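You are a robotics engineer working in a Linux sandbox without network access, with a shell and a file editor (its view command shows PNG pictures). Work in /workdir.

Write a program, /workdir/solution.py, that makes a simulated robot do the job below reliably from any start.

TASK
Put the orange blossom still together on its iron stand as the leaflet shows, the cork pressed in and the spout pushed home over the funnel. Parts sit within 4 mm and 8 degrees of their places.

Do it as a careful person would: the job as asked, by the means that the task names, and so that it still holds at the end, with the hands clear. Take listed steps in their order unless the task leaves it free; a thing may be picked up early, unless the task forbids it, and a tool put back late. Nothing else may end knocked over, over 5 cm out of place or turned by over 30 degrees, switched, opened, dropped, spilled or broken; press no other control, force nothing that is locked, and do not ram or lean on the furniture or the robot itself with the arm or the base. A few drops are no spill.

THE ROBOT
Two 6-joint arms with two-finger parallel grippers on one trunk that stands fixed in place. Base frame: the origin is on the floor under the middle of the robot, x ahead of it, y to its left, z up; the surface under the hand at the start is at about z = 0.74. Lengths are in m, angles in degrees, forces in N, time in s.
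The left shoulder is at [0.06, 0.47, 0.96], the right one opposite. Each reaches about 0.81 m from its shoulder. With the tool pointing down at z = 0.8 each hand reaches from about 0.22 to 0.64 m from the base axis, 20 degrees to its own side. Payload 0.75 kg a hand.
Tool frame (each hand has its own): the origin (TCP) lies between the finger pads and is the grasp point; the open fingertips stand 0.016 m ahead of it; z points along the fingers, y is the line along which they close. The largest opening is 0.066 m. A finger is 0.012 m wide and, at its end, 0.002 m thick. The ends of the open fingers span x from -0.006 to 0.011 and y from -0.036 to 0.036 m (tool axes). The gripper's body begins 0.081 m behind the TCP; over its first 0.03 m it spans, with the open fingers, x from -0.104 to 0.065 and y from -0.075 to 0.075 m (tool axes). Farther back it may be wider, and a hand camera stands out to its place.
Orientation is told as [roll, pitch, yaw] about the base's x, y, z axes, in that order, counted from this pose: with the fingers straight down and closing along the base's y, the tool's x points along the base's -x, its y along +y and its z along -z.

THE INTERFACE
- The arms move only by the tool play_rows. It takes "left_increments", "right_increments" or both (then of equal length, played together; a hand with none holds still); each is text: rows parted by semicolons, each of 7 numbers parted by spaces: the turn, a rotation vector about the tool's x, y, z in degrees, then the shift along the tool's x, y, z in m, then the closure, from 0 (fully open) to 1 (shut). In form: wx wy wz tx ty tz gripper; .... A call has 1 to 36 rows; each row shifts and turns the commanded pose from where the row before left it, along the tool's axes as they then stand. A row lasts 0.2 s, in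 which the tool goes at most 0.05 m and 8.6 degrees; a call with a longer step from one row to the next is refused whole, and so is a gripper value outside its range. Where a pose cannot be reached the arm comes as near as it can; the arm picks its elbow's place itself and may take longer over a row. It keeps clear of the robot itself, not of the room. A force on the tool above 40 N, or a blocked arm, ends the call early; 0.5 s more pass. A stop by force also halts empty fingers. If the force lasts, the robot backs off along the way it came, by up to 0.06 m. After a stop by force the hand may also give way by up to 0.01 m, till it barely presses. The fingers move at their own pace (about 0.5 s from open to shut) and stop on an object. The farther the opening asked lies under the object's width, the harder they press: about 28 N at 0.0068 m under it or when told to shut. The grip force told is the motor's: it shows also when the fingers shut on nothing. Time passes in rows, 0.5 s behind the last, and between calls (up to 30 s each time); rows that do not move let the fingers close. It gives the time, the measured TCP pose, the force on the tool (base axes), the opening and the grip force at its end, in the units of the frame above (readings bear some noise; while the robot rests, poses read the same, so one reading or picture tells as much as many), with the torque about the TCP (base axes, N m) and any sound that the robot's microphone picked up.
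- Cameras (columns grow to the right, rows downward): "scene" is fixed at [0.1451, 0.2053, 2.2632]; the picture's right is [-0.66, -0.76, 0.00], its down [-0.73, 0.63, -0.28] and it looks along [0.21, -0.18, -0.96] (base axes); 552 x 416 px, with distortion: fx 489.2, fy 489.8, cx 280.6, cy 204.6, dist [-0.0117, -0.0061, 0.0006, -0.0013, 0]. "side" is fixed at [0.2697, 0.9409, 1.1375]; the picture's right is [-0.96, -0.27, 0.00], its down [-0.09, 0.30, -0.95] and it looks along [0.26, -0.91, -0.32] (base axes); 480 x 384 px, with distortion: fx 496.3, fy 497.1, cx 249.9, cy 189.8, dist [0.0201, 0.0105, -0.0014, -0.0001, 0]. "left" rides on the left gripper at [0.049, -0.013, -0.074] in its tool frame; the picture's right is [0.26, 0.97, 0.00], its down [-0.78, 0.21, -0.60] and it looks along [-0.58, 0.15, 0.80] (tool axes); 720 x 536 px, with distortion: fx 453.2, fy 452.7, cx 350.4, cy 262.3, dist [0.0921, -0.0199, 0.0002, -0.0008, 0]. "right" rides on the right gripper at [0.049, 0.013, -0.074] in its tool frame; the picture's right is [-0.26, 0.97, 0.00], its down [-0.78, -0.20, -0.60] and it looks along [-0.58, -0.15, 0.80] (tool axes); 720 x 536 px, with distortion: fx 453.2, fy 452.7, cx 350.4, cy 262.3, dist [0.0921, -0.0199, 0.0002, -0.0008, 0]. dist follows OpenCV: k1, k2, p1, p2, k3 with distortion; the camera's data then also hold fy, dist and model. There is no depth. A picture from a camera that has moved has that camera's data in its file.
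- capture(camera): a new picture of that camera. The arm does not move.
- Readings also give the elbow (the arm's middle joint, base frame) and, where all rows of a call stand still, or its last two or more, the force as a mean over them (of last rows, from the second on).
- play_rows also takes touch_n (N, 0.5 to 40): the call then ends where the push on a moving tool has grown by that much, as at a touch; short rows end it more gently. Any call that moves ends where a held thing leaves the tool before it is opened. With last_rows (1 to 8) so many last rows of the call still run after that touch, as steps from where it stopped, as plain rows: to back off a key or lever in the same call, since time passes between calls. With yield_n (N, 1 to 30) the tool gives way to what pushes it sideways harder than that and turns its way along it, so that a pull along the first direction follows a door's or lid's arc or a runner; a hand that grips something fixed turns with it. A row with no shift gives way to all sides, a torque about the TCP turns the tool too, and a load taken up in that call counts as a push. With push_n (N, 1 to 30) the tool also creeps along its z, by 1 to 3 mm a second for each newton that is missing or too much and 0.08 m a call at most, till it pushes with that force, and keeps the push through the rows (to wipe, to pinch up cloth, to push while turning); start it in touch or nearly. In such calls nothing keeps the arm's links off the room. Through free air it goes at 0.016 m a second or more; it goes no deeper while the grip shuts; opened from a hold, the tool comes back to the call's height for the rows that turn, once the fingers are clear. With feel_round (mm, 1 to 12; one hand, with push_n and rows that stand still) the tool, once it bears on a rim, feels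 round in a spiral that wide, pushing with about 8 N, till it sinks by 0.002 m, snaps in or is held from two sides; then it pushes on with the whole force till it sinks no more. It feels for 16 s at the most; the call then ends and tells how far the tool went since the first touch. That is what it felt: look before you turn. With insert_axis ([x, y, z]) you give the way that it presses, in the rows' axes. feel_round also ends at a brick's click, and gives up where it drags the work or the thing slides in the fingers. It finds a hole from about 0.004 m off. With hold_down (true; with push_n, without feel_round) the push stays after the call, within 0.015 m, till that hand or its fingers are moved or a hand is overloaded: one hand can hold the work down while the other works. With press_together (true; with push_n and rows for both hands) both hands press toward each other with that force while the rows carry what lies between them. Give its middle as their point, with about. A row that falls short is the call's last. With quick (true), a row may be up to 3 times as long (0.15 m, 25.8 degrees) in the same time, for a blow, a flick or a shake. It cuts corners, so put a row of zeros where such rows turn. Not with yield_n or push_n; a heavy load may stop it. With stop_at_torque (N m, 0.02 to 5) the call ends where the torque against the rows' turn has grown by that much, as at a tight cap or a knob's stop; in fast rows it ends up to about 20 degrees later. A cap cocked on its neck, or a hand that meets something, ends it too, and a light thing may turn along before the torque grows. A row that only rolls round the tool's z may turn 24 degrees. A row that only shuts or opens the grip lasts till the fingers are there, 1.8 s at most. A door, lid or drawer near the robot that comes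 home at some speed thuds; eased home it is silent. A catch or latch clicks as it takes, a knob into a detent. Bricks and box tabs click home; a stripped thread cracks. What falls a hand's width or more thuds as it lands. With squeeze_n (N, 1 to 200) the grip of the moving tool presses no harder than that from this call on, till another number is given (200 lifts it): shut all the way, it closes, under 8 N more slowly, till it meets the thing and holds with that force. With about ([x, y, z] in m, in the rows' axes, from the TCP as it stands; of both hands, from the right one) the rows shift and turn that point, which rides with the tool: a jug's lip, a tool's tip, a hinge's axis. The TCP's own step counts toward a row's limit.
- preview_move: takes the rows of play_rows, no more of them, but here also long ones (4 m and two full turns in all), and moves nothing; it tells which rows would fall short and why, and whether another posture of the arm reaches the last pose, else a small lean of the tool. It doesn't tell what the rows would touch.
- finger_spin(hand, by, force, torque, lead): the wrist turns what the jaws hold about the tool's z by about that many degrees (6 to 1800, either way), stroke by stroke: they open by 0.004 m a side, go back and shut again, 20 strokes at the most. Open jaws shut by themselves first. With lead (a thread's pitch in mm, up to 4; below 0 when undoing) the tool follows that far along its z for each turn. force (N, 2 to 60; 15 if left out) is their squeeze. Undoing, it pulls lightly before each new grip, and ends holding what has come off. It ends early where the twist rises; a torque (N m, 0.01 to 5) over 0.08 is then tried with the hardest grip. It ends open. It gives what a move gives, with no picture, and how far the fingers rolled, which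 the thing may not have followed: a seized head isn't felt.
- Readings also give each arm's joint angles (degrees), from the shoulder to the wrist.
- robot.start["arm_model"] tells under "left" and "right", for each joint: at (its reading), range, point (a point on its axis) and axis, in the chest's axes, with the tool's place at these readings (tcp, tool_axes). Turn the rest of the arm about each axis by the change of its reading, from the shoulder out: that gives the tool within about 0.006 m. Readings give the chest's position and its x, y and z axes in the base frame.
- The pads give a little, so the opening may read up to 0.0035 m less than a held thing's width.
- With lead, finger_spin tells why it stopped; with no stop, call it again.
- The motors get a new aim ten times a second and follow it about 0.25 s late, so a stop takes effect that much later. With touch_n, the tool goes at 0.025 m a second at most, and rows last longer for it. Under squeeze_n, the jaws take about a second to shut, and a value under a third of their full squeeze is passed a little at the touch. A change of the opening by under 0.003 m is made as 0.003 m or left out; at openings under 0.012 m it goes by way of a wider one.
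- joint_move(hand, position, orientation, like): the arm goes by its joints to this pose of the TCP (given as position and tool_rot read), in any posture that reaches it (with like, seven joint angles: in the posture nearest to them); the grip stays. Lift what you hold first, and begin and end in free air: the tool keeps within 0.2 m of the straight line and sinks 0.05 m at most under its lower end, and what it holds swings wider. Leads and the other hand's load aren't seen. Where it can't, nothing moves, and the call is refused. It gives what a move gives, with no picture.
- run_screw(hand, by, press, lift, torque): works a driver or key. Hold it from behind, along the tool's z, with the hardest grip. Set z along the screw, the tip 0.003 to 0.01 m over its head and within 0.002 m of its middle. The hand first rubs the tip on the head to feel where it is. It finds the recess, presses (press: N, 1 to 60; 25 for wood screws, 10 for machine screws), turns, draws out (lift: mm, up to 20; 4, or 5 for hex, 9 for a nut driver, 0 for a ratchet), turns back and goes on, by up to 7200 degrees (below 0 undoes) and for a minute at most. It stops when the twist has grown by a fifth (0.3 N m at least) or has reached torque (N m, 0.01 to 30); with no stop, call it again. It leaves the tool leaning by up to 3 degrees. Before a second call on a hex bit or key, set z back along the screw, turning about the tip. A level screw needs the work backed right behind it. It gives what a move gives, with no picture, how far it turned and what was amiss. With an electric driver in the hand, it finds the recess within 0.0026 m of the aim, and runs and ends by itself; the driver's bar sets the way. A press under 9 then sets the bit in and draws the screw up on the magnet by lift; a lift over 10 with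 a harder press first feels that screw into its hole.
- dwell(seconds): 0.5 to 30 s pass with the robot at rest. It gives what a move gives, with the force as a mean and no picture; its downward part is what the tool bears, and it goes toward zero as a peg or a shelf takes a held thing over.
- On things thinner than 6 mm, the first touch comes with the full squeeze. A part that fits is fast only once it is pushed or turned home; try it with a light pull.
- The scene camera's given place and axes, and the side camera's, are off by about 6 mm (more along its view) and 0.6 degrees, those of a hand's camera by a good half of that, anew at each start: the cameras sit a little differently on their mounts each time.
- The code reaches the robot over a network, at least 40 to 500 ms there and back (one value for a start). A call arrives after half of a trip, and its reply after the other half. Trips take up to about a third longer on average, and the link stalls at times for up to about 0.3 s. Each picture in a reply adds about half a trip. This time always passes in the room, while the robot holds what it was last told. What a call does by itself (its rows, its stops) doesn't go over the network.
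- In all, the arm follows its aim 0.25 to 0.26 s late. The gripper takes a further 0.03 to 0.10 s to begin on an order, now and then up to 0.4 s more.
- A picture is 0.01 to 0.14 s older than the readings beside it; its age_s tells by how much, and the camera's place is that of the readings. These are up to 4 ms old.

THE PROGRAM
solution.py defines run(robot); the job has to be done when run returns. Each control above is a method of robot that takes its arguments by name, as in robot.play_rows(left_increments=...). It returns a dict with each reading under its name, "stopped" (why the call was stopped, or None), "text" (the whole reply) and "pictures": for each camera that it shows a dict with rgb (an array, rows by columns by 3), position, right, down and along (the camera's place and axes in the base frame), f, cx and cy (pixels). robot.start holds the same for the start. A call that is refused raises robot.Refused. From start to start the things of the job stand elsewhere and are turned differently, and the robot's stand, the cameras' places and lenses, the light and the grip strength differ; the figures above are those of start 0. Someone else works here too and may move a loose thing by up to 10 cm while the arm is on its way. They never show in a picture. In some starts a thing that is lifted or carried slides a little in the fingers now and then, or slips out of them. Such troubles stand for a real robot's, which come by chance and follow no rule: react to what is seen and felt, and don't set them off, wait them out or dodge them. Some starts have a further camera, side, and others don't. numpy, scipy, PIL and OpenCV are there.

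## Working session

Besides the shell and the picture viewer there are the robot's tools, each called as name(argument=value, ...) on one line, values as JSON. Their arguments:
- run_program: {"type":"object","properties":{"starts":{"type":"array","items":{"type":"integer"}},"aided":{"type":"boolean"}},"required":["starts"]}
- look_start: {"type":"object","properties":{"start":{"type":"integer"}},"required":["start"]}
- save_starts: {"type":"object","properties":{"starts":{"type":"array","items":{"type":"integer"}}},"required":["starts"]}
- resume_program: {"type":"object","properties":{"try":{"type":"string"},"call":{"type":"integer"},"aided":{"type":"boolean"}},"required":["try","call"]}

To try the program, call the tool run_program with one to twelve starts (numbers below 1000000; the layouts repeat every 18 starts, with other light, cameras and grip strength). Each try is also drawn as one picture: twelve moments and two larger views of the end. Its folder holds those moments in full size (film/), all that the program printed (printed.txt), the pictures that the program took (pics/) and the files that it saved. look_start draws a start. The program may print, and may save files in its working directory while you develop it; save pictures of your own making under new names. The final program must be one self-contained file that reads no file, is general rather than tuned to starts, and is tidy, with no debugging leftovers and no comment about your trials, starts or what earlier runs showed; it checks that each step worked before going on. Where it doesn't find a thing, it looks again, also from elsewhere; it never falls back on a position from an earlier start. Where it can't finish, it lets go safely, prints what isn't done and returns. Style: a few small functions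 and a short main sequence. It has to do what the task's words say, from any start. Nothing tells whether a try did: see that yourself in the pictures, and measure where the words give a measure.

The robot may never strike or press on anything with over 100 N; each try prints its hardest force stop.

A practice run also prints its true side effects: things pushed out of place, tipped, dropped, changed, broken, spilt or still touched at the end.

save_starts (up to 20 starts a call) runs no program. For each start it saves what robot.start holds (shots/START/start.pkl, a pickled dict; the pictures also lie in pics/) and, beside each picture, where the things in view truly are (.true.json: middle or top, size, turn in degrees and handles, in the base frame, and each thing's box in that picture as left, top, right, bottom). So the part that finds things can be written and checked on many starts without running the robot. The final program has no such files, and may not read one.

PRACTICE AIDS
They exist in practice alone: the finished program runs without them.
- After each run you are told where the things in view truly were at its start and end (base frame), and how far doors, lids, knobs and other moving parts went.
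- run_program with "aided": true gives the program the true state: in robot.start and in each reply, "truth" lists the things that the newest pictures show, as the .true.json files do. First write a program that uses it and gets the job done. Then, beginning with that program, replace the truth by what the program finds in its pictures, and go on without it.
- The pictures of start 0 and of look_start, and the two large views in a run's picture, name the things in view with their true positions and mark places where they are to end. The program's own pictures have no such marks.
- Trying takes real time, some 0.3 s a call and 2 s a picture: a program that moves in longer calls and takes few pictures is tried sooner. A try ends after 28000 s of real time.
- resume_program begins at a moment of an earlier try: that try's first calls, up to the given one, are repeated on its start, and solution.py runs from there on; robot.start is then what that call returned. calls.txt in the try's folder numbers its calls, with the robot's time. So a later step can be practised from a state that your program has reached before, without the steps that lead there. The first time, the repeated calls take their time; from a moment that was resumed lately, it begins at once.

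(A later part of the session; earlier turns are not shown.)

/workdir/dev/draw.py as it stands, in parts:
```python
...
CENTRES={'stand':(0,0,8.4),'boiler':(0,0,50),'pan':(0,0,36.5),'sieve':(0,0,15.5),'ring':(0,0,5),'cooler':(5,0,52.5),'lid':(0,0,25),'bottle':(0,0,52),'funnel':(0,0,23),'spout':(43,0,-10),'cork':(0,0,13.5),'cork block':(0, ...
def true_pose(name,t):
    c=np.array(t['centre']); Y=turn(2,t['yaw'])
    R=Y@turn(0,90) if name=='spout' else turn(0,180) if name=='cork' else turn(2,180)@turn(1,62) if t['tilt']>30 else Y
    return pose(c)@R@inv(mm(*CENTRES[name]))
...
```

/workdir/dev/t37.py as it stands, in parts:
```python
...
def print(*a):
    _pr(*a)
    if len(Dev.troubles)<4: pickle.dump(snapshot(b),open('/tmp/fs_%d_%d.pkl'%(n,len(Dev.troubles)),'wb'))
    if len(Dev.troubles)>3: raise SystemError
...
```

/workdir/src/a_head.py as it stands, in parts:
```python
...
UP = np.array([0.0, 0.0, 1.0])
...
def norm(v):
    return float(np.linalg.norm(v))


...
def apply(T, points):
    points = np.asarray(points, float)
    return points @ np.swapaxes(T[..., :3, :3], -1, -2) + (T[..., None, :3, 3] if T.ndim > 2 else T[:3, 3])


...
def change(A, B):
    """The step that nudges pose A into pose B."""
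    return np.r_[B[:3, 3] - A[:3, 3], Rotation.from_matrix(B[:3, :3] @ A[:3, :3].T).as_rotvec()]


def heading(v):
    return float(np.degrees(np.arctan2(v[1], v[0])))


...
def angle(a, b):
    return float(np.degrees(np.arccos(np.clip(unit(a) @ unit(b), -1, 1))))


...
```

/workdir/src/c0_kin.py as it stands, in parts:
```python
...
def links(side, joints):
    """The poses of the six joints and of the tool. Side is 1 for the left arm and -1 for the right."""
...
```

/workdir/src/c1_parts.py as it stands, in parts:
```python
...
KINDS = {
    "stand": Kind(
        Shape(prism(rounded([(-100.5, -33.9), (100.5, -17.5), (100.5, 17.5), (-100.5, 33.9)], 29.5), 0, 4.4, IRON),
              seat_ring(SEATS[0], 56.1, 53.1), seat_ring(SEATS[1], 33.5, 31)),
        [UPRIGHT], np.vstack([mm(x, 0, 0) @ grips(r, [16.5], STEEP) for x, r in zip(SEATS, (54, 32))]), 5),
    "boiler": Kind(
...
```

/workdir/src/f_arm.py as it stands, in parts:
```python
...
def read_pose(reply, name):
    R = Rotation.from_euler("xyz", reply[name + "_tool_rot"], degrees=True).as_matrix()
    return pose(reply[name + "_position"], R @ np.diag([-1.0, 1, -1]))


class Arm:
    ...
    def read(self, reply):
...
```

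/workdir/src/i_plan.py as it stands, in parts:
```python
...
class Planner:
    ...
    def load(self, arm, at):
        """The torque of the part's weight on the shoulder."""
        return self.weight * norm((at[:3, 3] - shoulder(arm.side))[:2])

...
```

```bash
cd /workdir && cat dev/ed.py dev/lg.sh && cat dev/replay.py dev/base.py && cat dev/t37.py && ls runs | tail -15 && bash dev/lg.sh 023_start41 0 60 200 '  go' | head -60
```

```text
def sub(f,a,b):
    f='/workdir/'+(f if '/' in f else 'src/'+f+'.py'); s=open(f).read(); assert s.count(a)==1,(f,s.count(a),a); open(f,'w').write(s.replace(a,b))
#!/bin/bash
# lg.sh run from to [width] [grep -v pattern] : log lines between two call numbers
awk -v a=$2 -v b=$3 '$1+0>=a && $1+0<=b && $1 ~ /^[0-9]+$/' runs/$1/log.txt | grep -vE "=====|Trying again: the arm st${5:+|$5}" | sed -E 's/\[ +/[/g; s/ +/ /g; s/ f 0\.[0-9]+//g; s/^ ?([0-9]+) [0-9]+/\1/; s/; the commanded.*//' | cut -c1-${4:-230}
# replays recorded looks from a snapshot:  b,view,arm = replay(run,snap,call)
import re
def snapshot_bench(run,snap):
    n=int(run.split('start')[1]); 
    class R: start=pickle.load(open('/workdir/shots/0/start.pkl','rb'))
    b=Bench(R); s=pickle.load(open('/workdir/runs/%s/snap_%04d.pkl'%(run,snap),'rb'))
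    while len(b.doubt.things)<len(s['things']): Thing(b.doubt)
    T=b.doubt.things; b.doubt.P=s['P'].copy()
    for t,(p,l) in zip(T,s['things']): t.parent,t.local=(None if p is None else T[p]),l
    for k,v in s['lost'].items(): b.parts[k].lost=v
    for a,d in zip(b.arms,s['arms']):
        d=dict(d); a.joints.read=d.pop('read'); h=d.pop('held'); a.held=h and b.parts[h]; a.__dict__.update(d)
    b.top=s['top']; b.surveyed=s['surveyed']; return b
def replay(run,snap,upto,each=None):
    b=snapshot_bench(run,snap); tape=pickle.load(open('/workdir/runs/%s/tape.pkl'%run,'rb')); gaps={}
    for l in open('/workdir/runs/%s/log.txt'%run):
        m=re.match(r'\s*(\d+)\s+\d+\s+(go|grip) (\w).*gap (\S+)',l)
        if m: gaps[int(m[1]),m[3]]=float(m[4])/1000
    for t in tape:
        if not snap<t[1]<=upto: continue
        arm=b.arms[t[2]=='right']
        if t[0]=='play':
            T=links(arm.side,t[4])[6]; n=arm.name
            arm.read({n+'_position':T[:3,3],n+'_tool_rot':Rotation.from_matrix(T[:3,:3]@np.diag([-1.,1,-1])).as_euler('xyz',degrees=True),n+'_finger_gap':gaps.get((t[1],n[0]),arm.gap),n+'_contact_force':t[7]})
        else:
            pic=dict(t[7],rgb=cv2.imread('/workdir/runs/%s/r%04d.png'%(run,t[1]))[:,:,::-1])
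            b.robot.capture=lambda camera,pic=pic:{'pictures':{camera:pic}}; b.truth=t[11]
            if t[1]==upto: return b,View(pic,arm.lens),arm
            if each: each(b,arm,t[1])
            else: b.look(arm)
import glob,pickle,json,time,os,sys
exec(''.join(open(f).read() for f in sorted(glob.glob('/workdir/src/*.py'))))
exec(open('/workdir/dev/draw.py').read())
exec(open('/workdir/dev/base.py').read()); exec(open('/workdir/dev/fake.py').read())
os.makedirs('/tmp/fk%s'%sys.argv[1],exist_ok=True); os.chdir('/tmp/fk%s'%sys.argv[1])
exec(open('/workdir/dev/hook.py').read())
def look(s,arm,least=0):
    for p in s.parts.values(): p.lost=False
    return list(s.parts.values())
Bench.look=look; Arm.holds=lambda s:s.held is not None
_ho=Arm.hold
def hold(s,part,grip): _ho(s,part,inv(part.at)@s.tool.at)
Arm.hold=hold
def learn(s,moved): s.sag=np.zeros(6)
Arm.learn=learn; PLAY[:]=1e-6
_pd=press_down
def press_down(b,arm): _pd(b,arm); b.snapped=True
mark=lambda *a:None
_pr=print
def print(*a):
    _pr(*a)
    if len(Dev.troubles)<4: pickle.dump(snapshot(b),open('/tmp/fs_%d_%d.pkl'%(n,len(Dev.troubles)),'wb'))
    if len(Dev.troubles)>3: raise SystemError
_tr=Bench.travel
def travel(s,arm,tool):
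    pickle.dump((arm.name,tool),open('/tmp/ft_%d_%d.pkl'%(n,len(Dev.troubles)+1),'wb')); _tr(s,arm,tool)
Bench.travel=travel
for n in map(int,sys.argv[1:]):
    b=known(n); b.robot=Rec(b.robot); t0=time.time(); Dev.calls=0; Dev.troubles=[]; log('LAYOUT',n)
    try:
        persist(b,shift_stand,b.parts['stand'])
        for name in('cork','bottle','funnel','spout'): persist(b,sort_out,b.parts[name])
        for name in ORDER:
            persist(b,fit,b.parts[name])
            if name=='cork': persist(b,press_cork,b.parts[name])
        persist(b,look_over); persist(b,withdraw)
    except Exception: _print(traceback.format_exc()[-250:])
    _print(n,'calls',Dev.calls,'rows',b.robot.r.rows,'%.0fs'%(time.time()-t0),Dev.troubles[:4],flush=True)
021_start13
022_start13
023_start36
023_start37
023_start38
023_start39
023_start40
023_start41
023_start42
023_start43
023_start44
023_start45
023_start46
023_start47
024_start36
0 STEP get_ready
5 look l +boiler LOST stand,pan,sieve,ring,cooler,cork,lid,bottle,funnel,spout,cork block,funnel block
7 look l boile 0.84 +pan +sieve +ring LOST stand,cooler,cork,lid,bottle,funnel,spout,cork block,funnel block
9 look l sieve 0.86 ring 0.82 +stand +cooler +funnel block LOST cork,lid,bottle,funnel,spout,cork block
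12 look r coole 0.72 +lid +bottle LOST cork,funnel,spout,cork block
14 look r stand 0.83 ring 0.87 coole 0.75 funne 0.79 lid 0.90 bottl 0.71 sieve 0.87 boile 0.83 +cork block LOST cork,funnel,spout
16 look r stand 0.84 pan 0.79 ring 0.86 funne 0.76 cork 0.87 bottl 0.70 LOST cork,funnel,spout
19 look l pan 0.77 boile 0.83 ring 0.79 LOST cork,funnel,spout
21 look l ring 0.86 pan 0.78 boile 0.85 LOST cork,funnel,spout
23 look l stand 0.84 ring 0.89 LOST cork,funnel,spout
26 look r coole 0.70 LOST cork,funnel,spout
28 look r coole 0.78 stand 0.83 lid 0.90 LOST cork,funnel,spout
30 look r stand 0.82 coole 0.64 funne 0.55 LOST cork,funnel,spout
33 look l pan 0.77 boile 0.83 LOST cork,funnel,spout
35 look l ring 0.86 stand 0.86 pan 0.81 sieve 0.89 LOST cork,funnel,spout
37 look l stand 0.82 ring 0.80 LOST cork,funnel,spout
40 look r lid 0.89 LOST cork,funnel,spout
42 look r stand 0.81 coole 0.75 ring 0.81 bottl 0.67 cork 0.69 funne 0.84 LOST cork,funnel,spout
44 look r stand 0.84 ring 0.78 LOST cork,funnel,spout
44 Trying again: the cork can't be found.
46 look r coole 0.77 LOST cork,funnel,spout
49 look l boile 0.87 pan 0.82 ring 0.87 sieve 0.87 LOST cork,funnel,spout
51 look l pan 0.81 boile 0.84 ring 0.87 sieve 0.87 stand 0.83 LOST cork,funnel,spout
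53 look l stand 0.83 ring 0.89 funne 0.80 bottl 0.77 sieve 0.87 LOST cork,funnel,spout
56 look r coole 0.78 lid 0.79 +cork LOST funnel,spout
58 look r stand 0.83 ring 0.84 coole 0.74 funne 0.73 cork 0.78 sieve 0.87 bottl 0.71 cork 0.82 lid 0.89 +spout LOST funnel
60 look r stand 0.84 pan 0.79 ring 0.87 funne 0.76 spout 0.88 cork 0.86 bottl 0.69 LOST funnel
```

```bash
cd /workdir && cat dev/fake.py dev/mo.py dev/tr.py dev/t51.py
```

```text
class Fake:
    """kinematic stand-in for the robot"""
    class Refused(Exception): pass
    def __init__(s,n):
        s.start=pickle.load(open(f'/workdir/shots/{n}/start.pkl','rb')); s.T={h:read_pose(s.start,h) for h in('left','right')}; s.g={'left':0,'right':0}; s.calls=0; s.rows=0
        s.truth={TRUE_NAMES[t['name']]:t for f in glob.glob(f'/workdir/shots/{n}/pics/*.true.json') for t in json.load(open(f))['things'] if t['name'] in TRUE_NAMES}
    def play_rows(s,**k):
        s.calls+=1
        for h in s.T:
            for r in k.get(h+'_increments','').split(';'):
                if r.strip():
                    v=np.array(r.split(),float); assert norm(v[:3])<=8.6 and norm(v[3:6])<=.05 and 0<=v[6]<=1,v
                    s.T[h]=s.T[h]@pose(v[3:6],Rotation.from_rotvec(v[:3],degrees=True).as_matrix()); s.g[h]=v[6]; s.rows+=1
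        d={'stopped':None}
        for h,T in s.T.items():
            d[h+'_position']=T[:3,3]; d[h+'_tool_rot']=Rotation.from_matrix(T[:3,:3]@np.diag([-1.,1,-1])).as_euler('xyz',degrees=True); d[h+'_finger_gap']=0.066*(1-s.g[h]); d[h+'_contact_force']=[0,0,0]; d[h+'_gripper_force']=0
        return d
def known(n):
    r=Fake(n); b=Bench(r); b.surveyed=True
    for k,t in r.truth.items(): p=b.parts[k]; p.put(None,true_pose(k,t),spread(1,1)); p.lost=False
    c=np.vstack([p.skin() for p in b.parts.values()]); b.top=free_top(r.start['pictures']['scene'],c)
    return b
import sys,cv2,os,numpy as np
run,sc=sys.argv[1],float(sys.argv[2])
fs=['/workdir/runs/%s/%s'%(run,('r%04d.png'%int(c[1:]) if c[0]=='r' else 'o%04d.jpg'%int(c))) for c in sys.argv[3:]]
print('missing',[f[-9:] for f in fs if not os.path.exists(f)])
ims=[cv2.resize(cv2.imread(f),None,fx=sc,fy=sc,interpolation=cv2.INTER_AREA) for f in fs if os.path.exists(f)]
cols=min(len(ims),2 if sc>0.7 else 3 if sc>0.5 else 4)
ims+=[0*ims[0]]*(-len(ims)%cols)
cv2.imwrite('/workdir/v/m.png',np.vstack([np.hstack(ims[i:i+cols]) for i in range(0,len(ims),cols)]))
import sys,pickle,numpy as np
run,a,b=sys.argv[1],int(sys.argv[2]),int(sys.argv[3]); names=sys.argv[4:]
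last=None
for t in pickle.load(open(f'/workdir/runs/{run}/tape.pkl','rb')):
    if t[0]=='look' and a<=t[1]<=b:
        s=' | '.join('%s %s y%s t%s'%(k[:4],' '.join('%.1f'%(1000*v) for v in t[11][k]['centre']),t[11][k]['yaw'],t[11][k]['tilt']) for k in names if k in t[11])
        if s!=last: print(t[1],s)
        last=s
exec(open('/workdir/dev/base.py').read())
np.set_printoptions(precision=1,suppress=True,linewidth=200)
for f in sorted(glob.glob(sys.argv[1]+'/tape.pkl')):
    T={}
    for t in pickle.load(open(f,'rb')):
        if t[0]=='look': T.update(t[11])
    if 'stand' not in T: continue
    S=true_pose('stand',T['stand']); out=[]
    def ideal(n): return S if n=='stand' else ideal(KINDS[n].support)@KINDS[n].seat
    for n in ORDER:
        if n in T:
            d=(np.array(T[n]['centre'])-apply(ideal(n),np.array(CENTRES[n])/1000))@S[:3,:3]*1000
            if norm(d)<30: out.append('%s %.1f %.1f %.1f t%.0f'%(n[:4],*d,T[n]['tilt'])+(' y%.0f'%wrap(T[n]['yaw']-T['stand']['yaw']) if n in('cooler','spout') else ''))
    print(f.split('/')[1],' | '.join(out))
```

```bash
cd /workdir && python3 dev/t51.py 'runs/023_*' && python3 dev/tr.py 023_start41 0 200 funnel cork spout | head -20; python3 dev/mo.py 023_start41 0.55 9 14 16 42 58 60
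```

```text
023_start36 boil -2.1 -1.3 0.5 t0 | pan -1.1 -1.3 0.0 t0 | siev -1.0 -2.3 0.0 t0 | ring -1.0 -2.3 0.5 t0 | cool -2.1 -1.0 -0.1 t0 y2 | cork -1.9 -4.3 0.1 t0
023_start37 boil 0.8 0.2 0.5 t0 | pan 1.8 0.1 0.0 t0 | siev 2.8 -0.0 0.0 t0
023_start38 boil -1.2 -1.8 0.5 t0 | pan -1.2 -2.8 0.0 t0 | siev -0.3 -3.9 0.0 t0 | ring -0.2 -2.9 0.5 t0 | cool -2.2 -3.0 -0.1 t0 y-1 | cork -1.0 -0.3 0.1 t0 | lid -1.2 -1.8 0.4 t0 | bott -0.9 0.3 0.5 t0 | funn -0.9 -0.7 0.5 t0 | spou -1.2 -4.7 -0.5 t2 y-1
023_start39 
023_start40 boil -0.9 -2.8 0.5 t0 | pan -0.7 -3.8 0.0 t0 | siev -0.9 -2.8 0.0 t0 | ring -19.6 -15.3 3.5 t8
023_start41 
023_start42 
023_start43 boil -0.4 -2.5 0.5 t0 | pan -0.2 -3.5 0.0 t0 | siev 0.8 -3.3 0.0 t0 | ring -1.3 -2.6 0.5 t0 | cool -3.4 -2.2 -0.1 t0 y2 | cork -2.8 -5.4 0.1 t0 | lid -2.2 -3.8 0.4 t0 | bott 0.9 1.2 0.5 t0 | funn 1.9 1.4 0.5 t0 | spou -2.5 0.9 -0.5 t6 y1
023_start44 boil -0.0 -0.1 0.5 t0 | pan -1.0 -0.1 0.0 t0 | siev -2.0 -0.2 0.0 t0 | ring -1.0 -0.1 0.5 t0 | cool -3.0 -0.0 -0.1 t0 y-1 | cork -2.0 1.8 0.1 t0 | lid -3.0 -0.2 0.4 t0 | bott -0.9 0.1 0.5 t0 | funn -0.9 -0.9 0.5 t0 | spou -1.9 -1.2 -0.5 t5 y-1
023_start45 
023_start46 boil 1.0 -3.2 0.5 t0 | pan 1.1 -4.2 0.0 t0 | siev -0.0 -3.3 0.0 t0 | ring 1.2 -5.2 0.5 t0 | cool -0.8 -4.8 -0.1 t0 y2 | cork -0.1 -6.9 0.1 t0 | lid -0.8 -5.4 0.4 t0 | bott -1.3 -0.2 0.5 t0 | funn -0.2 -1.1 0.5 t0 | spou -0.5 -0.6 -0.5 t4 y1
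023_start47 boil -1.0 -2.0 0.5 t0 | pan -0.0 -4.0 0.0 t0 | siev -0.0 -4.0 0.0 t0 | ring 1.0 -5.0 0.5 t0 | cool -1.0 -5.0 -0.1 t0 y1 | cork -0.8 -6.0 0.1 t0 | lid -1.0 -4.0 0.4 t0 | bott -1.0 -0.0 0.5 t0 | funn -1.0 -1.0 0.5 t0 | spou -1.0 -3.0 -0.5 t6 y0
5 funn 298.0 -58.0 756.0 y-57.0 t62 | cork 293.0 -320.0 753.0 y-123.0 t180 | spou 306.0 94.0 748.0 y-94.0 t90
missing []
```

View /workdir/v/m.png

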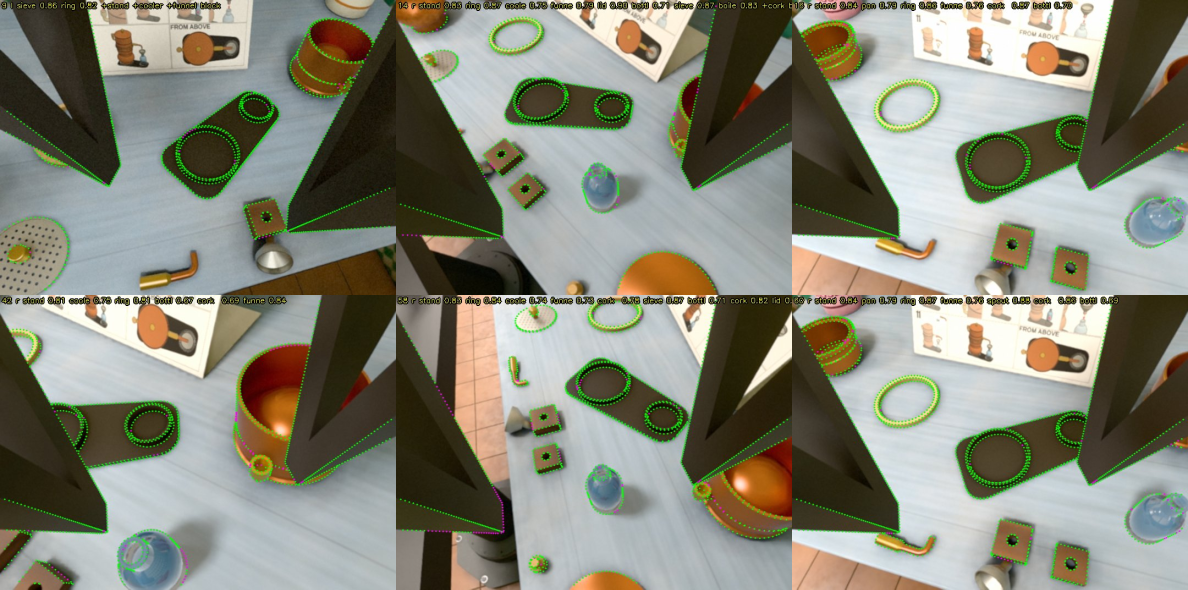

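```bash
cd /workdir && cat > dev/t70.py <<'E'
# true offset of a part from its support (base axes) around each seating
exec(open('/workdir/dev/base.py').read())
np.set_printoptions(precision=1,suppress=True,linewidth=200,sign=' ')
import re
for f in sorted(glob.glob(sys.argv[1]+'/tape.pkl')):
    tape=[t for t in pickle.load(open(f,'rb')) if t[0]=='look']
    marks=[(int(l.split()[0]),l.split()[-1]) for l in open(f.replace('tape.pkl','log.txt')) if '=====' in l]
    for n in sys.argv[2:]:
        k=KINDS[n]; T={}; out=[]
        for t in tape:
            T.update(t[11])
            if n in t[11] and k.support in t[11] and n in t[4] and k.support in t[4]:
                S=true_pose(k.support,T[k.support]); d=(np.array(T[n]['centre'])-apply(S@k.seat,np.array(CENTRES[n])/1000))*1000
                e=(apply(t[4][n],np.array(CENTRES[n])/1000)-apply(t[4][k.support]@k.seat,np.array(CENTRES[n])/1000))*1000
                if norm(d[:2])<10 and d[2]<1000*norm(k.entry[:3,3])+9: out.append((t[1],n in t[12],d,e,T[n]['tilt']))
        held=[i for i,o in enumerate(out) if o[1]]
        if held:
            i=held[-1]; print(f.split('/')[1][4:],n,' | '.join('%d %s true %s est %s t%d'%(o[0],'H' if o[1] else '-',o[2],o[3][:2],o[4]) for o in [out[j] for j in(i-2,i,i+2) if 0<=j<len(out)]))
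E
python3 dev/t70.py 'runs/023_*' boiler; python3 dev/t70.py 'runs/023_*' pan; python3 dev/t70.py 'runs/023_*' cooler lid
```

```text
start36 boiler 323 H true [ 0.2 -0.1 18.5] est [ 1.4 -0.3] t1 | 331 H true [-1.8 -2.1  0.5] est [-1.  -1.6] t0 | 336 - true [-0.8 -1.1  0.5] est [-0.4 -1.4] t0
start37 boiler 280 H true [ 1.8 -2.2  0.5] est [ 1.4 -1.6] t0 | 287 H true [ 2.8 -0.2  0.5] est [ 1.6 -0.4] t1 | 292 - true [ 1.8 -0.2  0.5] est [ 1.6 -0.2] t0
start38 boiler 198 H true [-0.1  0.9 20.5] est [-0.1  0.3] t0 | 205 H true [ 0.9 -1.1  0.5] est [ 0.3 -0.9] t0 | 210 - true [ 0.9 -1.1  0.5] est [ 0.6 -1.6] t0
start40 boiler 204 H true [-0.5  0.5 18.5] est [ 0.2 -0.1] t1 | 211 H true [ 0.5 -0.5  1.5] est [ 0.5 -1.8] t1 | 216 - true [-0.5 -1.5  0.5] est [-0.5 -2.1] t0
start43 boiler 207 H true [  0.4   0.3  17.5] est [ 0.2  0.3] t0 | 215 H true [ 2.4 -2.7  0.5] est [ 0.8 -1.8] t0 | 220 - true [ 2.4 -2.7  0.5] est [ 1.7 -1.8] t0
start44 boiler 187 H true [-0.9 -1.  16.5] est [-0.1 -0.6] t0 | 194 H true [ 0.1  1.   0.5] est [ 1.3 -0.6] t0 | 199 - true [ 1.1  1.   0.5] est [ 1.4 -0.3] t0
start46 boiler 168 H true [  1.3   0.6  18.5] est [ 0.5  0.2] t0 | 177 H true [ 0.3  0.6  0.5] est [ 0.3 -0. ] t0 | 182 - true [ 2.3  0.6  0.5] est [ 2.8  0.4] t0
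start47 boiler 186 H true [ 1.  -1.   1.5] est [ 1.3 -1.2] t1 | 193 H true [ 1.  -0.   0.5] est [ 1.5 -0.7] t0 | 198 - true [ 2.  -1.   0.5] est [ 1.7 -0.5] t0
start36 pan 403 H true [-4.  -1.  13.5] est [-1.6  0.1] t2 | 410 H true [-1.   0.   0.5] est [ 0.9  0.5] t1 | 415 - true [-1.   0.  -0.5] est [ 2.   0.2] t0
start37 pan 315 H true [  0.    1.   20.5] est [-0.3  0.9] t0 | 324 H true [-1.   1.   0.5] est [ 0.2  0.6] t0 | 329 - true [ 1.   1.  -0.5] est [ 1.9  1.2] t0
start38 pan 246 H true [-2.   2.  15.5] est [-1.5  2.6] t1 | 257 H true [-1.   1.   0.5] est [-0.5  1.5] t0 | 262 - true [-1.   1.  -0.5] est [-0.2  1.2] t0
start40 pan 247 H true [ 1.   1.   0.5] est [ 3.1  0.2] t0 | 253 H true [-1.   1.   1.5] est [ 1.  1.] t1 | 258 - true [ 1.   1.  -0.5] est [ 3.2  0.6] t0
start43 pan 246 H true [  0.    0.   17.5] est [-0.3 -0.4] t0 | 254 H true [-1.   1.   0.5] est [ 0.   0.8] t1 | 259 - true [ 0.   1.  -0.5] est [ 2.4  0. ] t0
start44 pan 224 H true [-2.   1.  16.5] est [-0.6  1.1] t0 | 232 H true [-1.   0.   0.5] est [ 0.7  0.1] t0 | 237 - true [ 0.   0.  -0.5] est [ 1.5 -0.1] t0
start46 pan 220 H true [-2.   2.  14.5] est [-2.3  1.7] t0 | 228 H true [ 0.  -1.   0.5] est [-0.1 -0.7] t1 | 233 - true [ 0.  -1.  -0.5] est [ 1.7 -0.4] t0
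start47 pan 222 H true [-1.   1.  20.5] est [-0.3  0.1] t0 | 231 H true [-1.   1.   0.5] est [-0.2  1.2] t0 | 236 - true [-1.   1.  -0.5] est [ 0.1  1.1] t0
start36 cooler 598 H true [  0.4   0.3  24.9] est [-0.1  0.5] t0 | 607 H true [-0.6  0.3  0.9] est [ 0.5  1.2] t1 | 612 - true [-1.5 -0.8 -0.1] est [ 0.7  0.4] t0
start37 cooler 591 H true [-2.8  5.3 16.9] est [ 0.1 -0.4] t1 | 596 H true [-1.8  7.3 -0.1] est [ 1.2  1.6] t0 | 601 - true [-9.1  1.9  3.9] est [-1.8  4.6] t6
start38 cooler 431 H true [  5.9   3.9  22.9] est [ 0.2 -1.4] t0 | 440 H true [ 4.9  4.9  0.9] est [-1.3 -0.4] t0 | 445 - true [ 4.9  5.9 -0.1] est [-1.3 -0.4] t0
start38 lid 549 H true [-1.2  1.  13.5] est [ 0.   0.1] t1 | 556 H true [-1.2  1.  -0.5] est [-1.   0.1] t0 | 561 - true [-1.2  1.   0.5] est [-1.1  0.1] t0
start40 cooler 742 H true [  1.2   4.7  22.9] est [ 2.4  3.7] t2 | 750 H true [-2.8  1.7 17.9] est [ 0.5 -0. ] t1
start43 cooler 490 H true [  5.    0.   24.9] est [-0.1  0.1] t0 | 497 H true [ 4.   1.   0.9] est [-1.3  1.2] t1 | 502 - true [ 4.   2.  -0.1] est [-1.6  1.3] t0
start43 lid 582 H true [-1.3 -0.  15.5] est [-0.9 -0.1] t1 | 589 H true [-0.3  1.   0.5] est [ 0.2  0.5] t0 | 594 - true [ 0.7  1.   0.5] est [ 1.2  0.5] t0
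start44 cooler 414 H true [ 2.7  8.2  0.9] est [-1.4 -0.8] t1 | 417 H true [  1.7   8.2  13.9] est [-2.1 -0.9] t2 | 425 - true [ 3.7  9.2 -0.1] est [-0.2 -0.5] t0
start44 lid 517 H true [  1.2   2.   12.5] est [ 1.   0.7] t1 | 523 H true [-1.8  1.   0.5] est [-1.7 -0.1] t0 | 528 - true [ 0.3 -0.   0.5] est [-0.3 -0.5] t0
start46 cooler 340 H true [  3.4   6.4  23.9] est [-3.4 -1.6] t1 | 359 H true [ 5.4  7.4  0.9] est [-1.9 -0.2] t0 | 364 - true [ 5.4  7.4 -0.1] est [-2.7 -0.7] t0
start46 lid 453 H true [ 0.4 -0.  13.5] est [-0.3 -0.8] t0 | 460 H true [-0.6  1.   0.5] est [-1.3  0.3] t0 | 465 - true [ 0.4  1.   0.5] est [-0.6 -0.3] t0
start47 cooler 363 H true [-4.9  3.8 17.9] est [-1.1  0.2] t0 | 370 H true [-3.9  2.8  0.9] est [-0.1 -0.2] t0 | 375 - true [-3.9  3.8 -0.1] est [-0.8 -0.2] t0
start47 lid 472 H true [-0.1  1.  13.5] est [-0.7  0.6] t0 | 479 H true [-0.1 -0.   0.5] est [-1.4 -0.4] t0 | 484 - true [-0.1  1.   0.5] est [-0.8  0. ] t0
```

```bash
cd /workdir && ls runs/023_start46 | grep -v '^[or][0-9]\|snap_' ; ls runs/023_start46/film; python3 -c "
import json,glob
d=json.load(open(glob.glob('shots/0/pics/*scene.true.json')[0])); print([k for k in d]); 
for k in d:
    if k!='things': print(k,str(d[k])[:800])
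for t in d['things'][:20]: print(t)
" | cut -c1-330
```

```text
calls.txt
film
film.png
log.txt
pics
printed.txt
solution.py
tape.pkl
00_0s.png
01_53s.png
02_120s.png
03_176s.png
04_221s.png
05_309s.png
06_391s.png
07_543s.png
08_688s.png
09_941s.png
10_1110s.png
11_1270s.png
['time_s', 'things']
time_s 0.0
{'name': 'iron stand', 'centre': [0.606, -0.096, 0.748], 'size': [0.26, 0.127, 0.017], 'yaw': -112.0, 'tilt': 0, 'foot_top_z': [0.74, 0.757], 'box': [217, 151, 298, 200]}
{'name': 'copper boiler', 'centre': [0.44, 0.423, 0.79], 'size': [0.141, 0.134, 0.1], 'yaw': -140.0, 'tilt': 0, 'foot_top_z': [0.74, 0.84], 'handles': [[0.398, 0.388, 0.834], [0.481, 0.459, 0.834]], 'box': [133, 292, 182, 341]}
{'name': 'blossom pan', 'centre': [0.648, 0.439, 0.776], 'size': [0.146, 0.146, 0.073], 'yaw': 84.0, 'tilt': 0, 'foot_top_z': [0.74, 0.813], 'handles': [[0.656, 0.504, 0.806], [0.641, 0.373, 0.806]], 'box': [86, 241, 136, 289]}
{'name': 'sieve disc', 'centre': [0.421, 0.169, 0.755], 'size': [0.111, 0.111, 0.031], 'yaw': -87.0, 'tilt': 0, 'foot_top_z': [0.74, 0.771], 'handles': [[0.421, 0.169, 0.764]], 'box': [213, 250, 249, 286]}
{'name': 'cork ring', 'centre': [0.598, 0.165, 0.745], 'size': [0.136, 0.136, 0.01], 'yaw': -86.0, 'tilt': 0, 'foot_top_z': [0.74, 0.75], 'handles': [[0.602, 0.102, 0.746], [0.593, 0.229, 0.746]], 'box': [175, 204, 218, 246]}
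{'name': 'copper cooler', 'centre': [0.663, -0.433, 0.792], 'size': [0.202, 0.138, 0.105], 'yaw': -52.0, 'tilt': 0, 'foot_top_z': [0.74, 0.845], 'handles': [[0.609, -0.469, 0.838], [0.711, -0.389, 0.838]], 'box': [303, 70, 346, 120]}
{'name': 'copper lid', 'centre': [0.447, -0.598, 0.765], 'size': [0.136, 0.136, 0.05], 'yaw': -80.0, 'tilt': 0, 'foot_top_z': [0.74, 0.79], 'handles': [[0.447, -0.598, 0.783]], 'box': [381, 98, 421, 134]}
{'name': 'blossom water bottle', 'centre': [0.437, -0.405, 0.792], 'size': [0.054, 0.054, 0.104], 'yaw': -40.0, 'tilt': 0, 'foot_top_z': [0.74, 0.844]}
{'name': 'tin funnel', 'centre': [0.433, 0.028, 0.763], 'size': [0.052, 0.049, 0.046], 'yaw': -2.0, 'tilt': 0, 'foot_top_z': [0.74, 0.786], 'box': [257, 225, 271, 240]}
{'name': 'spout pipe', 'centre': [0.424, -0.06, 0.748], 'size': [0.086, 0.017, 0.037], 'yaw': -104.0, 'tilt': 90, 'foot_top_z': [0.736, 0.76], 'box': [274, 210, 297, 231]}
{'name': 'cork stopper', 'centre': [0.483, -0.261, 0.753], 'size': [0.022, 0.022, 0.027], 'yaw': 39.0, 'tilt': 180, 'foot_top_z': [0.74, 0.767], 'box': [317, 165, 324, 172]}
{'name': 'stopper block', 'centre': [0.385, -0.25, 0.749], 'size': [0.044, 0.044, 0.018], 'yaw': -90.0, 'tilt': 0, 'foot_top_z': [0.74, 0.758], 'box': [329, 183, 348, 202]}
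{'name': 'funnel block', 'centre': [0.395, -0.165, 0.751], 'size': [0.05, 0.05, 0.022], 'yaw': -90.0, 'tilt': 0, 'foot_top_z': [0.74, 0.762], 'box': [305, 195, 328, 218]}
```

View /workdir/start0/pics/000_scene.png

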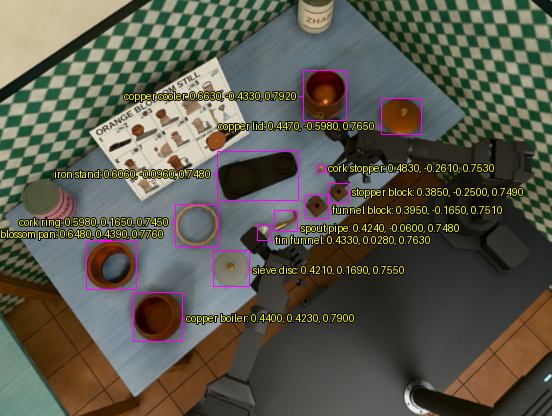

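```bash
cd /workdir && cat > dev/t71.py <<'E'
# tool motion during relax / opening / back off at each let_go
exec(open('/workdir/dev/base.py').read())
np.set_printoptions(precision=1,suppress=True,linewidth=200,sign=' ')
for f in sorted(glob.glob(sys.argv[1]+'/tape.pkl')):
    tape=pickle.load(open(f,'rb')); rep={t[1]:t[4] for t in tape if t[0]=='reply'}; plays={t[1]:t for t in tape if t[0]=='play'}
    L=open(f.replace('tape.pkl','log.txt')).read().splitlines()
    for i,l in enumerate(L):
        if '===== let_go' in l and any('offset' in x for x in L[i-2:i]):
            c=int(l.split()[0]); p=plays.get(c+1)
            if not p or p[6] not in sys.argv[2:]: continue
            h=p[2]; c0=max(k for k in plays if k<=c and plays[k][2]==h); T=[read_pose(rep[k],h) for k in(c0,c+1,c+2)]
            s=1 if h=='left' else -1
            A=[links(s,plays[k][3])[6] for k in(c0,c+1)]
            d=[change(a,b) for a,b in zip(T,T[1:])]
            print(f.split('/')[1][9:],p[6],h[0],c,'az %.0f tilt %.0f'%(heading(T[0][:3,2]),angle(T[0][:3,2],-UP)),'cmd',1000*change(*A)[:3],'relax',1000*d[0][:3],np.degrees(d[0][3:]),'open',1000*d[1][:3],'dq',plays[c+1][4]-plays[c0][4],'F',plays[c0][7],plays[c+1][7])
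E
python3 dev/t71.py 'runs/023_*' boiler;python3 dev/t71.py 'runs/023_*' pan;python3 dev/t71.py 'runs/023_*' cooler;python3 dev/t71.py 'runs/023_*' lid ring
```

```text
36 boiler l 331 az -99 tilt 12 cmd [-0.6  0.2 -0.3] relax [ 0.6  0.  -0.2] [ 0.3 -0.3  0.1] open [ 4.3  2.3 -1.2] dq [ 0.1  0.1 -0.1 -0.5 -0.   0.3] F [-10.1   9.7   1.7] [-5.4  5.1  4.7]
37 boiler l 287 az 4 tilt 16 cmd [ 5.5  1.3  4.5] relax [-0.4 -0.6  0.3] [ 0.2 -0.2 -0.3] open [ 1.6  0.2  1.7] dq [ 0.1 -0.  -0.  -0.3  0.  -0.2] F [-0.8  3.3  0.4] [-4.5  3.7 -3.4]
38 boiler l 205 az -1 tilt 17 cmd [ 2.5 -2.7  4.5] relax [ 0.2  0.2  0.1] [-0.1 -0.   0.1] open [ 0.1  0.   0. ] dq [-0.  -0.1  0.1  0.  -0.1  0. ] F [ 1.2 -4.3  9.9] [-5.5  5.1  0.7]
40 boiler l 211 az -28 tilt 19 cmd [ 1.1  0.5  3.5] relax [ 0.4  0.1 -0.1] [ 0.1 -0.2 -0.2] open [ 0.8  1.5 -0.2] dq [ 0.  -0.   0.1 -0.2 -0.2 -0.1] F [-0.9 -1.2  6.4] [-3.2  1.6  2.5]
43 boiler l 215 az -9 tilt 21 cmd [ 1.8  1.4  3.5] relax [ 1.1 -0.7  0.1] [ 0.2 -0.1 -0. ] open [ 2.   0.   3.2] dq [ 0.   0.4 -0.7 -0.2  0.4 -0.1] F [-5.7  6.7  1.3] [-7.1  8.2 -3. ]
44 boiler l 194 az -89 tilt 17 cmd [ 3.5  5.6 -0.6] relax [ 0.1  0.  -0.3] [ 0.8 -0.6  0.8] open [ 3.9  4.4 -1.1] dq [ 0.4  0.  -0.2 -1.3  0.1  1.6] F [-8.8 10.   1. ] [-1.6  0.8  7.1]
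46 boiler l 177 az -11 tilt 24 cmd [ 4.   1.9  8.7] relax [ 1.8 -0.9  0.9] [ 0.5 -0.6 -0.2] open [ 2.4  1.7  1.1] dq [ 0.1  0.4 -0.8 -0.8  0.4  0.1] F [-7.   9.5  2.5] [-4.2  3.6 -2.2]
47 boiler l 193 az 7 tilt 22 cmd [ 0.7  1.2  1.9] relax [ 0.4 -0.7  0.1] [ 0.4 -0.2 -0.1] open [ 0.8  0.1  0.3] dq [ 0.1  0.3 -0.6 -0.4  0.4  0.1] F [-9.   9.8  2.2] [-2.4  3.4  0.5]
36 pan l 410 az -75 tilt 8 cmd [ 4.8  5.  -0.3] relax [ 1.2  0.5 -0.4] [ 0.1 -0.2  0.1] open [ 0.4  1.3 -0.1] dq [-0.   0.1 -0.1 -0.2 -0.1  0.1] F [-6.4  8.4 -1.4] [ 0.5 -0.8  1.3]
37 pan l 324 az -91 tilt 12 cmd [ 4.8 -1.1  7.7] relax [ 1.   0.3  0.4] [ 0.5 -0.4  0.1] open [ 3.1  0.6  2.7] dq [ 0.1  0.2 -0.6 -0.7  0.3  0.3] F [-2.6  3.3  7. ] [-4.1  3.5  0.3]
38 pan l 257 az -99 tilt 13 cmd [ 2.4  1.3  4.8] relax [ 0.  -0.3  0. ] [ 0.1  0.  -0.1] open [ 0.8  0.3  2.8] dq [ 0.   0.2 -0.3 -0.1  0.2 -0. ] F [-5.8  5.2  1.8] [-7.5  6.3 -2.1]
40 pan l 253 az -45 tilt 25 cmd [ 1.4  4.9  1.5] relax [ 1.2  0.1  0.2] [ 0.3 -0.4  0. ] open [ 1.8  2.1 -0.2] dq [ 0.1  0.1 -0.2 -0.7 -0.   0.4] F [-4.7  5.2 -1.9] [ 1.1 -2.3  0. ]
43 pan l 254 az -89 tilt 13 cmd [ 5.2  2.6  5.7] relax [ 0.7  0.   0.6] [ 0.3 -0.5 -0.2] open [ 1.8  0.7  0.5] dq [ 0.1 -0.  -0.1 -0.6 -0.  -0. ] F [-5.6  5.  -1.8] [-1.7  0.9 -2.2]
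44 pan l 232 az -82 tilt 12 cmd [  6.1   3.9  10.4] relax [ 0.4 -0.3 -0.2] [ 0.1 -0.3 -0.1] open [ 1.6  1.5 -1.1] dq [ 0.1  0.  -0.  -0.3 -0.2 -0. ] F [ 1.4  1.9  5.6] [ 5.1 -5.3  6.2]
46 pan l 228 az -68 tilt 12 cmd [ 2.6  3.   1.7] relax [ 1.7  0.1  0. ] [ 0.2 -0.4  0. ] open [ 2.1  1.8  0. ] dq [ 0.   0.2 -0.5 -0.5  0.1  0.1] F [-7.   5.8 -1.1] [-8.   5.8 -1.1]
47 pan l 231 az -98 tilt 10 cmd [ 2.9  3.4 -0.3] relax [ 0.2  0.   0. ] [ 0.2 -0.2 -0.1] open [ 1.4  2.1  0. ] dq [ 0.1  0.  -0.1 -0.3  0.  -0. ] F [-7.2  6.3 -0.9] [-6.3  3.4  0.1]
36 cooler r 607 az 47 tilt 28 cmd [ 4.2 -0.9 -2.3] relax [ 2.9  0.3  0. ] [-1.5 -2.   0.8] open [ 3.7 -3.2  0.4] dq [ 0.5  0.3 -0.4 -2.3 -0.3 -0.4] F [-8.7 -8.2 -4.2] [-4.  -3.   1.3]
37 cooler r 596 az 67 tilt 30 cmd [  1.9   4.6 -57.5] relax [-0.2  2.6 -0.4] [-0.1 -0.1 -0.2] open [  0.6   1.4 -27.6] dq [ 0.3  0.5 -0.9 -0.4  0.3  0.7] F [-0.4  1.8  4.7] [-7.9 -8.4 26.7]
38 cooler r 440 az 64 tilt 27 cmd [ 2.6 -1.6 -1.2] relax [-0.8  0.6  0.1] [-0.5 -0.4 -0.1] open [ 3.1 -1.6  0.1] dq [ 0.4  0.1 -0.2 -0.9  0.2  0.5] F [-5.2 -5.9 -4.2] [-0.5 -0.9  1.5]
40 cooler r 614 az 95 tilt 18 cmd [  5.1   2.6 -52.6] relax [ 0.4  2.3 -9.7] [-1.2  0.6 -1.3] open [ -0.3   0.9 -16.5] dq [ 0.4  1.5 -1.1 -0.8  0.5  1.8] F [  3.    3.6  10.5] [-11.4 -10.1  20.2]
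43 cooler r 497 az 51 tilt 28 cmd [-0.9 -1.2 -3.9] relax [ 0.   0.4 -0.2] [ 0.  0.  0.] open [ 0.8 -0.3  0.2] dq [ 0.   0.1 -0.1 -0.   0.   0. ] F [-6.6 -9.6 -5.9] [ 1.4  2.3  3.4]
46 cooler r 359 az 65 tilt 28 cmd [-0.6  0.4 -0.2] relax [ 0.4  0.3  0.2] [-0.1  0.1 -0.3] open [ 0.7 -0.4 -0.2] dq [ 0.   0.2 -0.4 -0.1  0.3  0.3] F [-6.5 -8.2 -6.4] [-7.9 -8.4 -5.5]
47 cooler r 370 az 63 tilt 27 cmd [ 1.3 -1.7 -1.7] relax [-0.1  0.4  0. ] [-0.  -0.1 -0.1] open [ 2.1 -0.4  2.1] dq [ 0.1  0.  -0.1 -0.2 -0.   0.2] F [ -8.8 -10.3  -8.5] [-8.1 -8.8 -7.1]
36 ring l 517 az -2 tilt 20 cmd [-0.5 -1.2  3.5] relax [ 1.2  0.4 -0.2] [ 0.2 -0.3 -0.2] open [ 0.3  1.2 -3.6] dq [ 0.   0.1  0.  -0.4 -0.1 -0.1] F [ 0.6 -1.3 10.5] [-2.3 -0.5  3.9]
37 ring l 448 az -1 tilt 17 cmd [ 0.4 -0.4  5.8] relax [ 0.2  0.  -0.1] [-0.  -0.1 -0. ] open [-0.4  0.6 -2.2] dq [ 0.  -0.   0.1 -0.1 -0.2  0. ] F [-4.9  3.   4.8] [ 3.8 -5.5 10.6]
38 ring l 373 az 24 tilt 39 cmd [  5.2   1.9  12.2] relax [ 1.2  0.   0.8] [-0.3 -0.3  0.3] open [ 1.2  0.2  0.3] dq [-0.1  0.  -0.1 -0.2 -0.1  0.4] F [-4.   4.5 10.6] [-0.7  3.8  0.7]
38 lid r 556 az 20 tilt 40 cmd [ 2.8 -1.3  0.9] relax [ 0.4  0.2 -0.1] [-0.1  0.2  0.1] open [ 0.2  0.5  0. ] dq [-0.1  0.2 -0.4  0.3  0.3 -0.4] F [ 2.5  1.1  2.9] [-5.1 -7.8 -2.1]
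40 ring l 481 az -80 tilt 51 cmd [ 2.2 -0.7 11.9] relax [ 0.6  0.4 -0.1] [ 0.  -0.1 -0.2] open [ 2.2  1.4  0.1] dq [-0.1  0.1 -0.1 -0.   0.2 -0.3] F [-2.7  0.9  4.7] [ 1.7 -3.3  2. ]
43 ring l 418 az -105 tilt 16 cmd [ 1.5  1.1  0.8] relax [-0.4 -0.6  0. ] [ 0.2 -0.4 -0.1] open [ 1.1  1.  -0.8] dq [ 0.2 -0.1  0.1 -0.4 -0.2  0.1] F [-4.8  5.6 -1.3] [-1.7  1.6  0. ]
43 lid r 589 az 10 tilt 41 cmd [ 0.5 -2.1  2.3] relax [ 0.8 -0.5  0. ] [ 0.1 -0.1 -0. ] open [ 0.8 -0.2  0. ] dq [-0.1 -0.1  0.2 -0.  -0.2  0.1] F [-3.9 -5.6 -2.6] [-0.4  1.5  0.9]
44 ring l 311 az 0 tilt 20 cmd [ 0.6 -0.5  5.6] relax [ 0.5  0.4  0.4] [ 0.   0.1 -0. ] open [ 0.8  2.5 -3. ] dq [-0.1  0.1 -0.2  0.1  0.2 -0.2] F [-2.1  0.   9.3] [ 0.6 -4.3  8.8]
44 lid r 523 az 26 tilt 41 cmd [ 5.2 -4.6  8.7] relax [ 1.2 -0.4  1.4] [-0.  -0.6 -0.9] open [ 4.8 -3.1  2.2] dq [ 0.2  0.1 -0.2 -1.2  0.1  1.2] F [-5.9 -9.  -3.6] [-0.8  0.8 -0.9]
46 ring l 310 az -8 tilt 24 cmd [ 1.5 -1.8  3.8] relax [ 0.5  1.   0. ] [ 0.3 -0.1  0.2] open [ 1.   1.2 -1.2] dq [ 0.   0.  -0.  -0.3  0.2  0.2] F [ 0.2 -2.4  8.5] [-2.8  2.5  1.2]
46 lid r 460 az 24 tilt 38 cmd [ 3.7 -0.9  4. ] relax [ 0.9 -0.8 -0.1] [-0.1 -0.2 -0.4] open [ 2.3 -1.4 -3.1] dq [ 0.   0.1 -0.1 -0.4  0.1  0.5] F [-0.8  0.   7.4] [-3.2 -0.2  3.9]
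47 ring l 323 az 9 tilt 21 cmd [ 3.7  0.1  5. ] relax [ 0.9  1.1  0.3] [ 0.2 -0.1  0.1] open [ 2.1  2.3  0.2] dq [-0.1  0.  -0.1 -0.2  0.1 -0. ] F [ 3.4 -6.3 10.8] [-1.3 -1.2  2.5]
47 lid r 479 az 34 tilt 42 cmd [ 3.8 -1.5  2.5] relax [ 0.3  0.   0. ] [ 0.1 -0.2 -0. ] open [ 0.5 -0.5  0.2] dq [-0.  -0.1  0.2 -0.1 -0.3  0.1] F [ 6.2  5.5  8.8] [ 1.   2.1  4. ]
```

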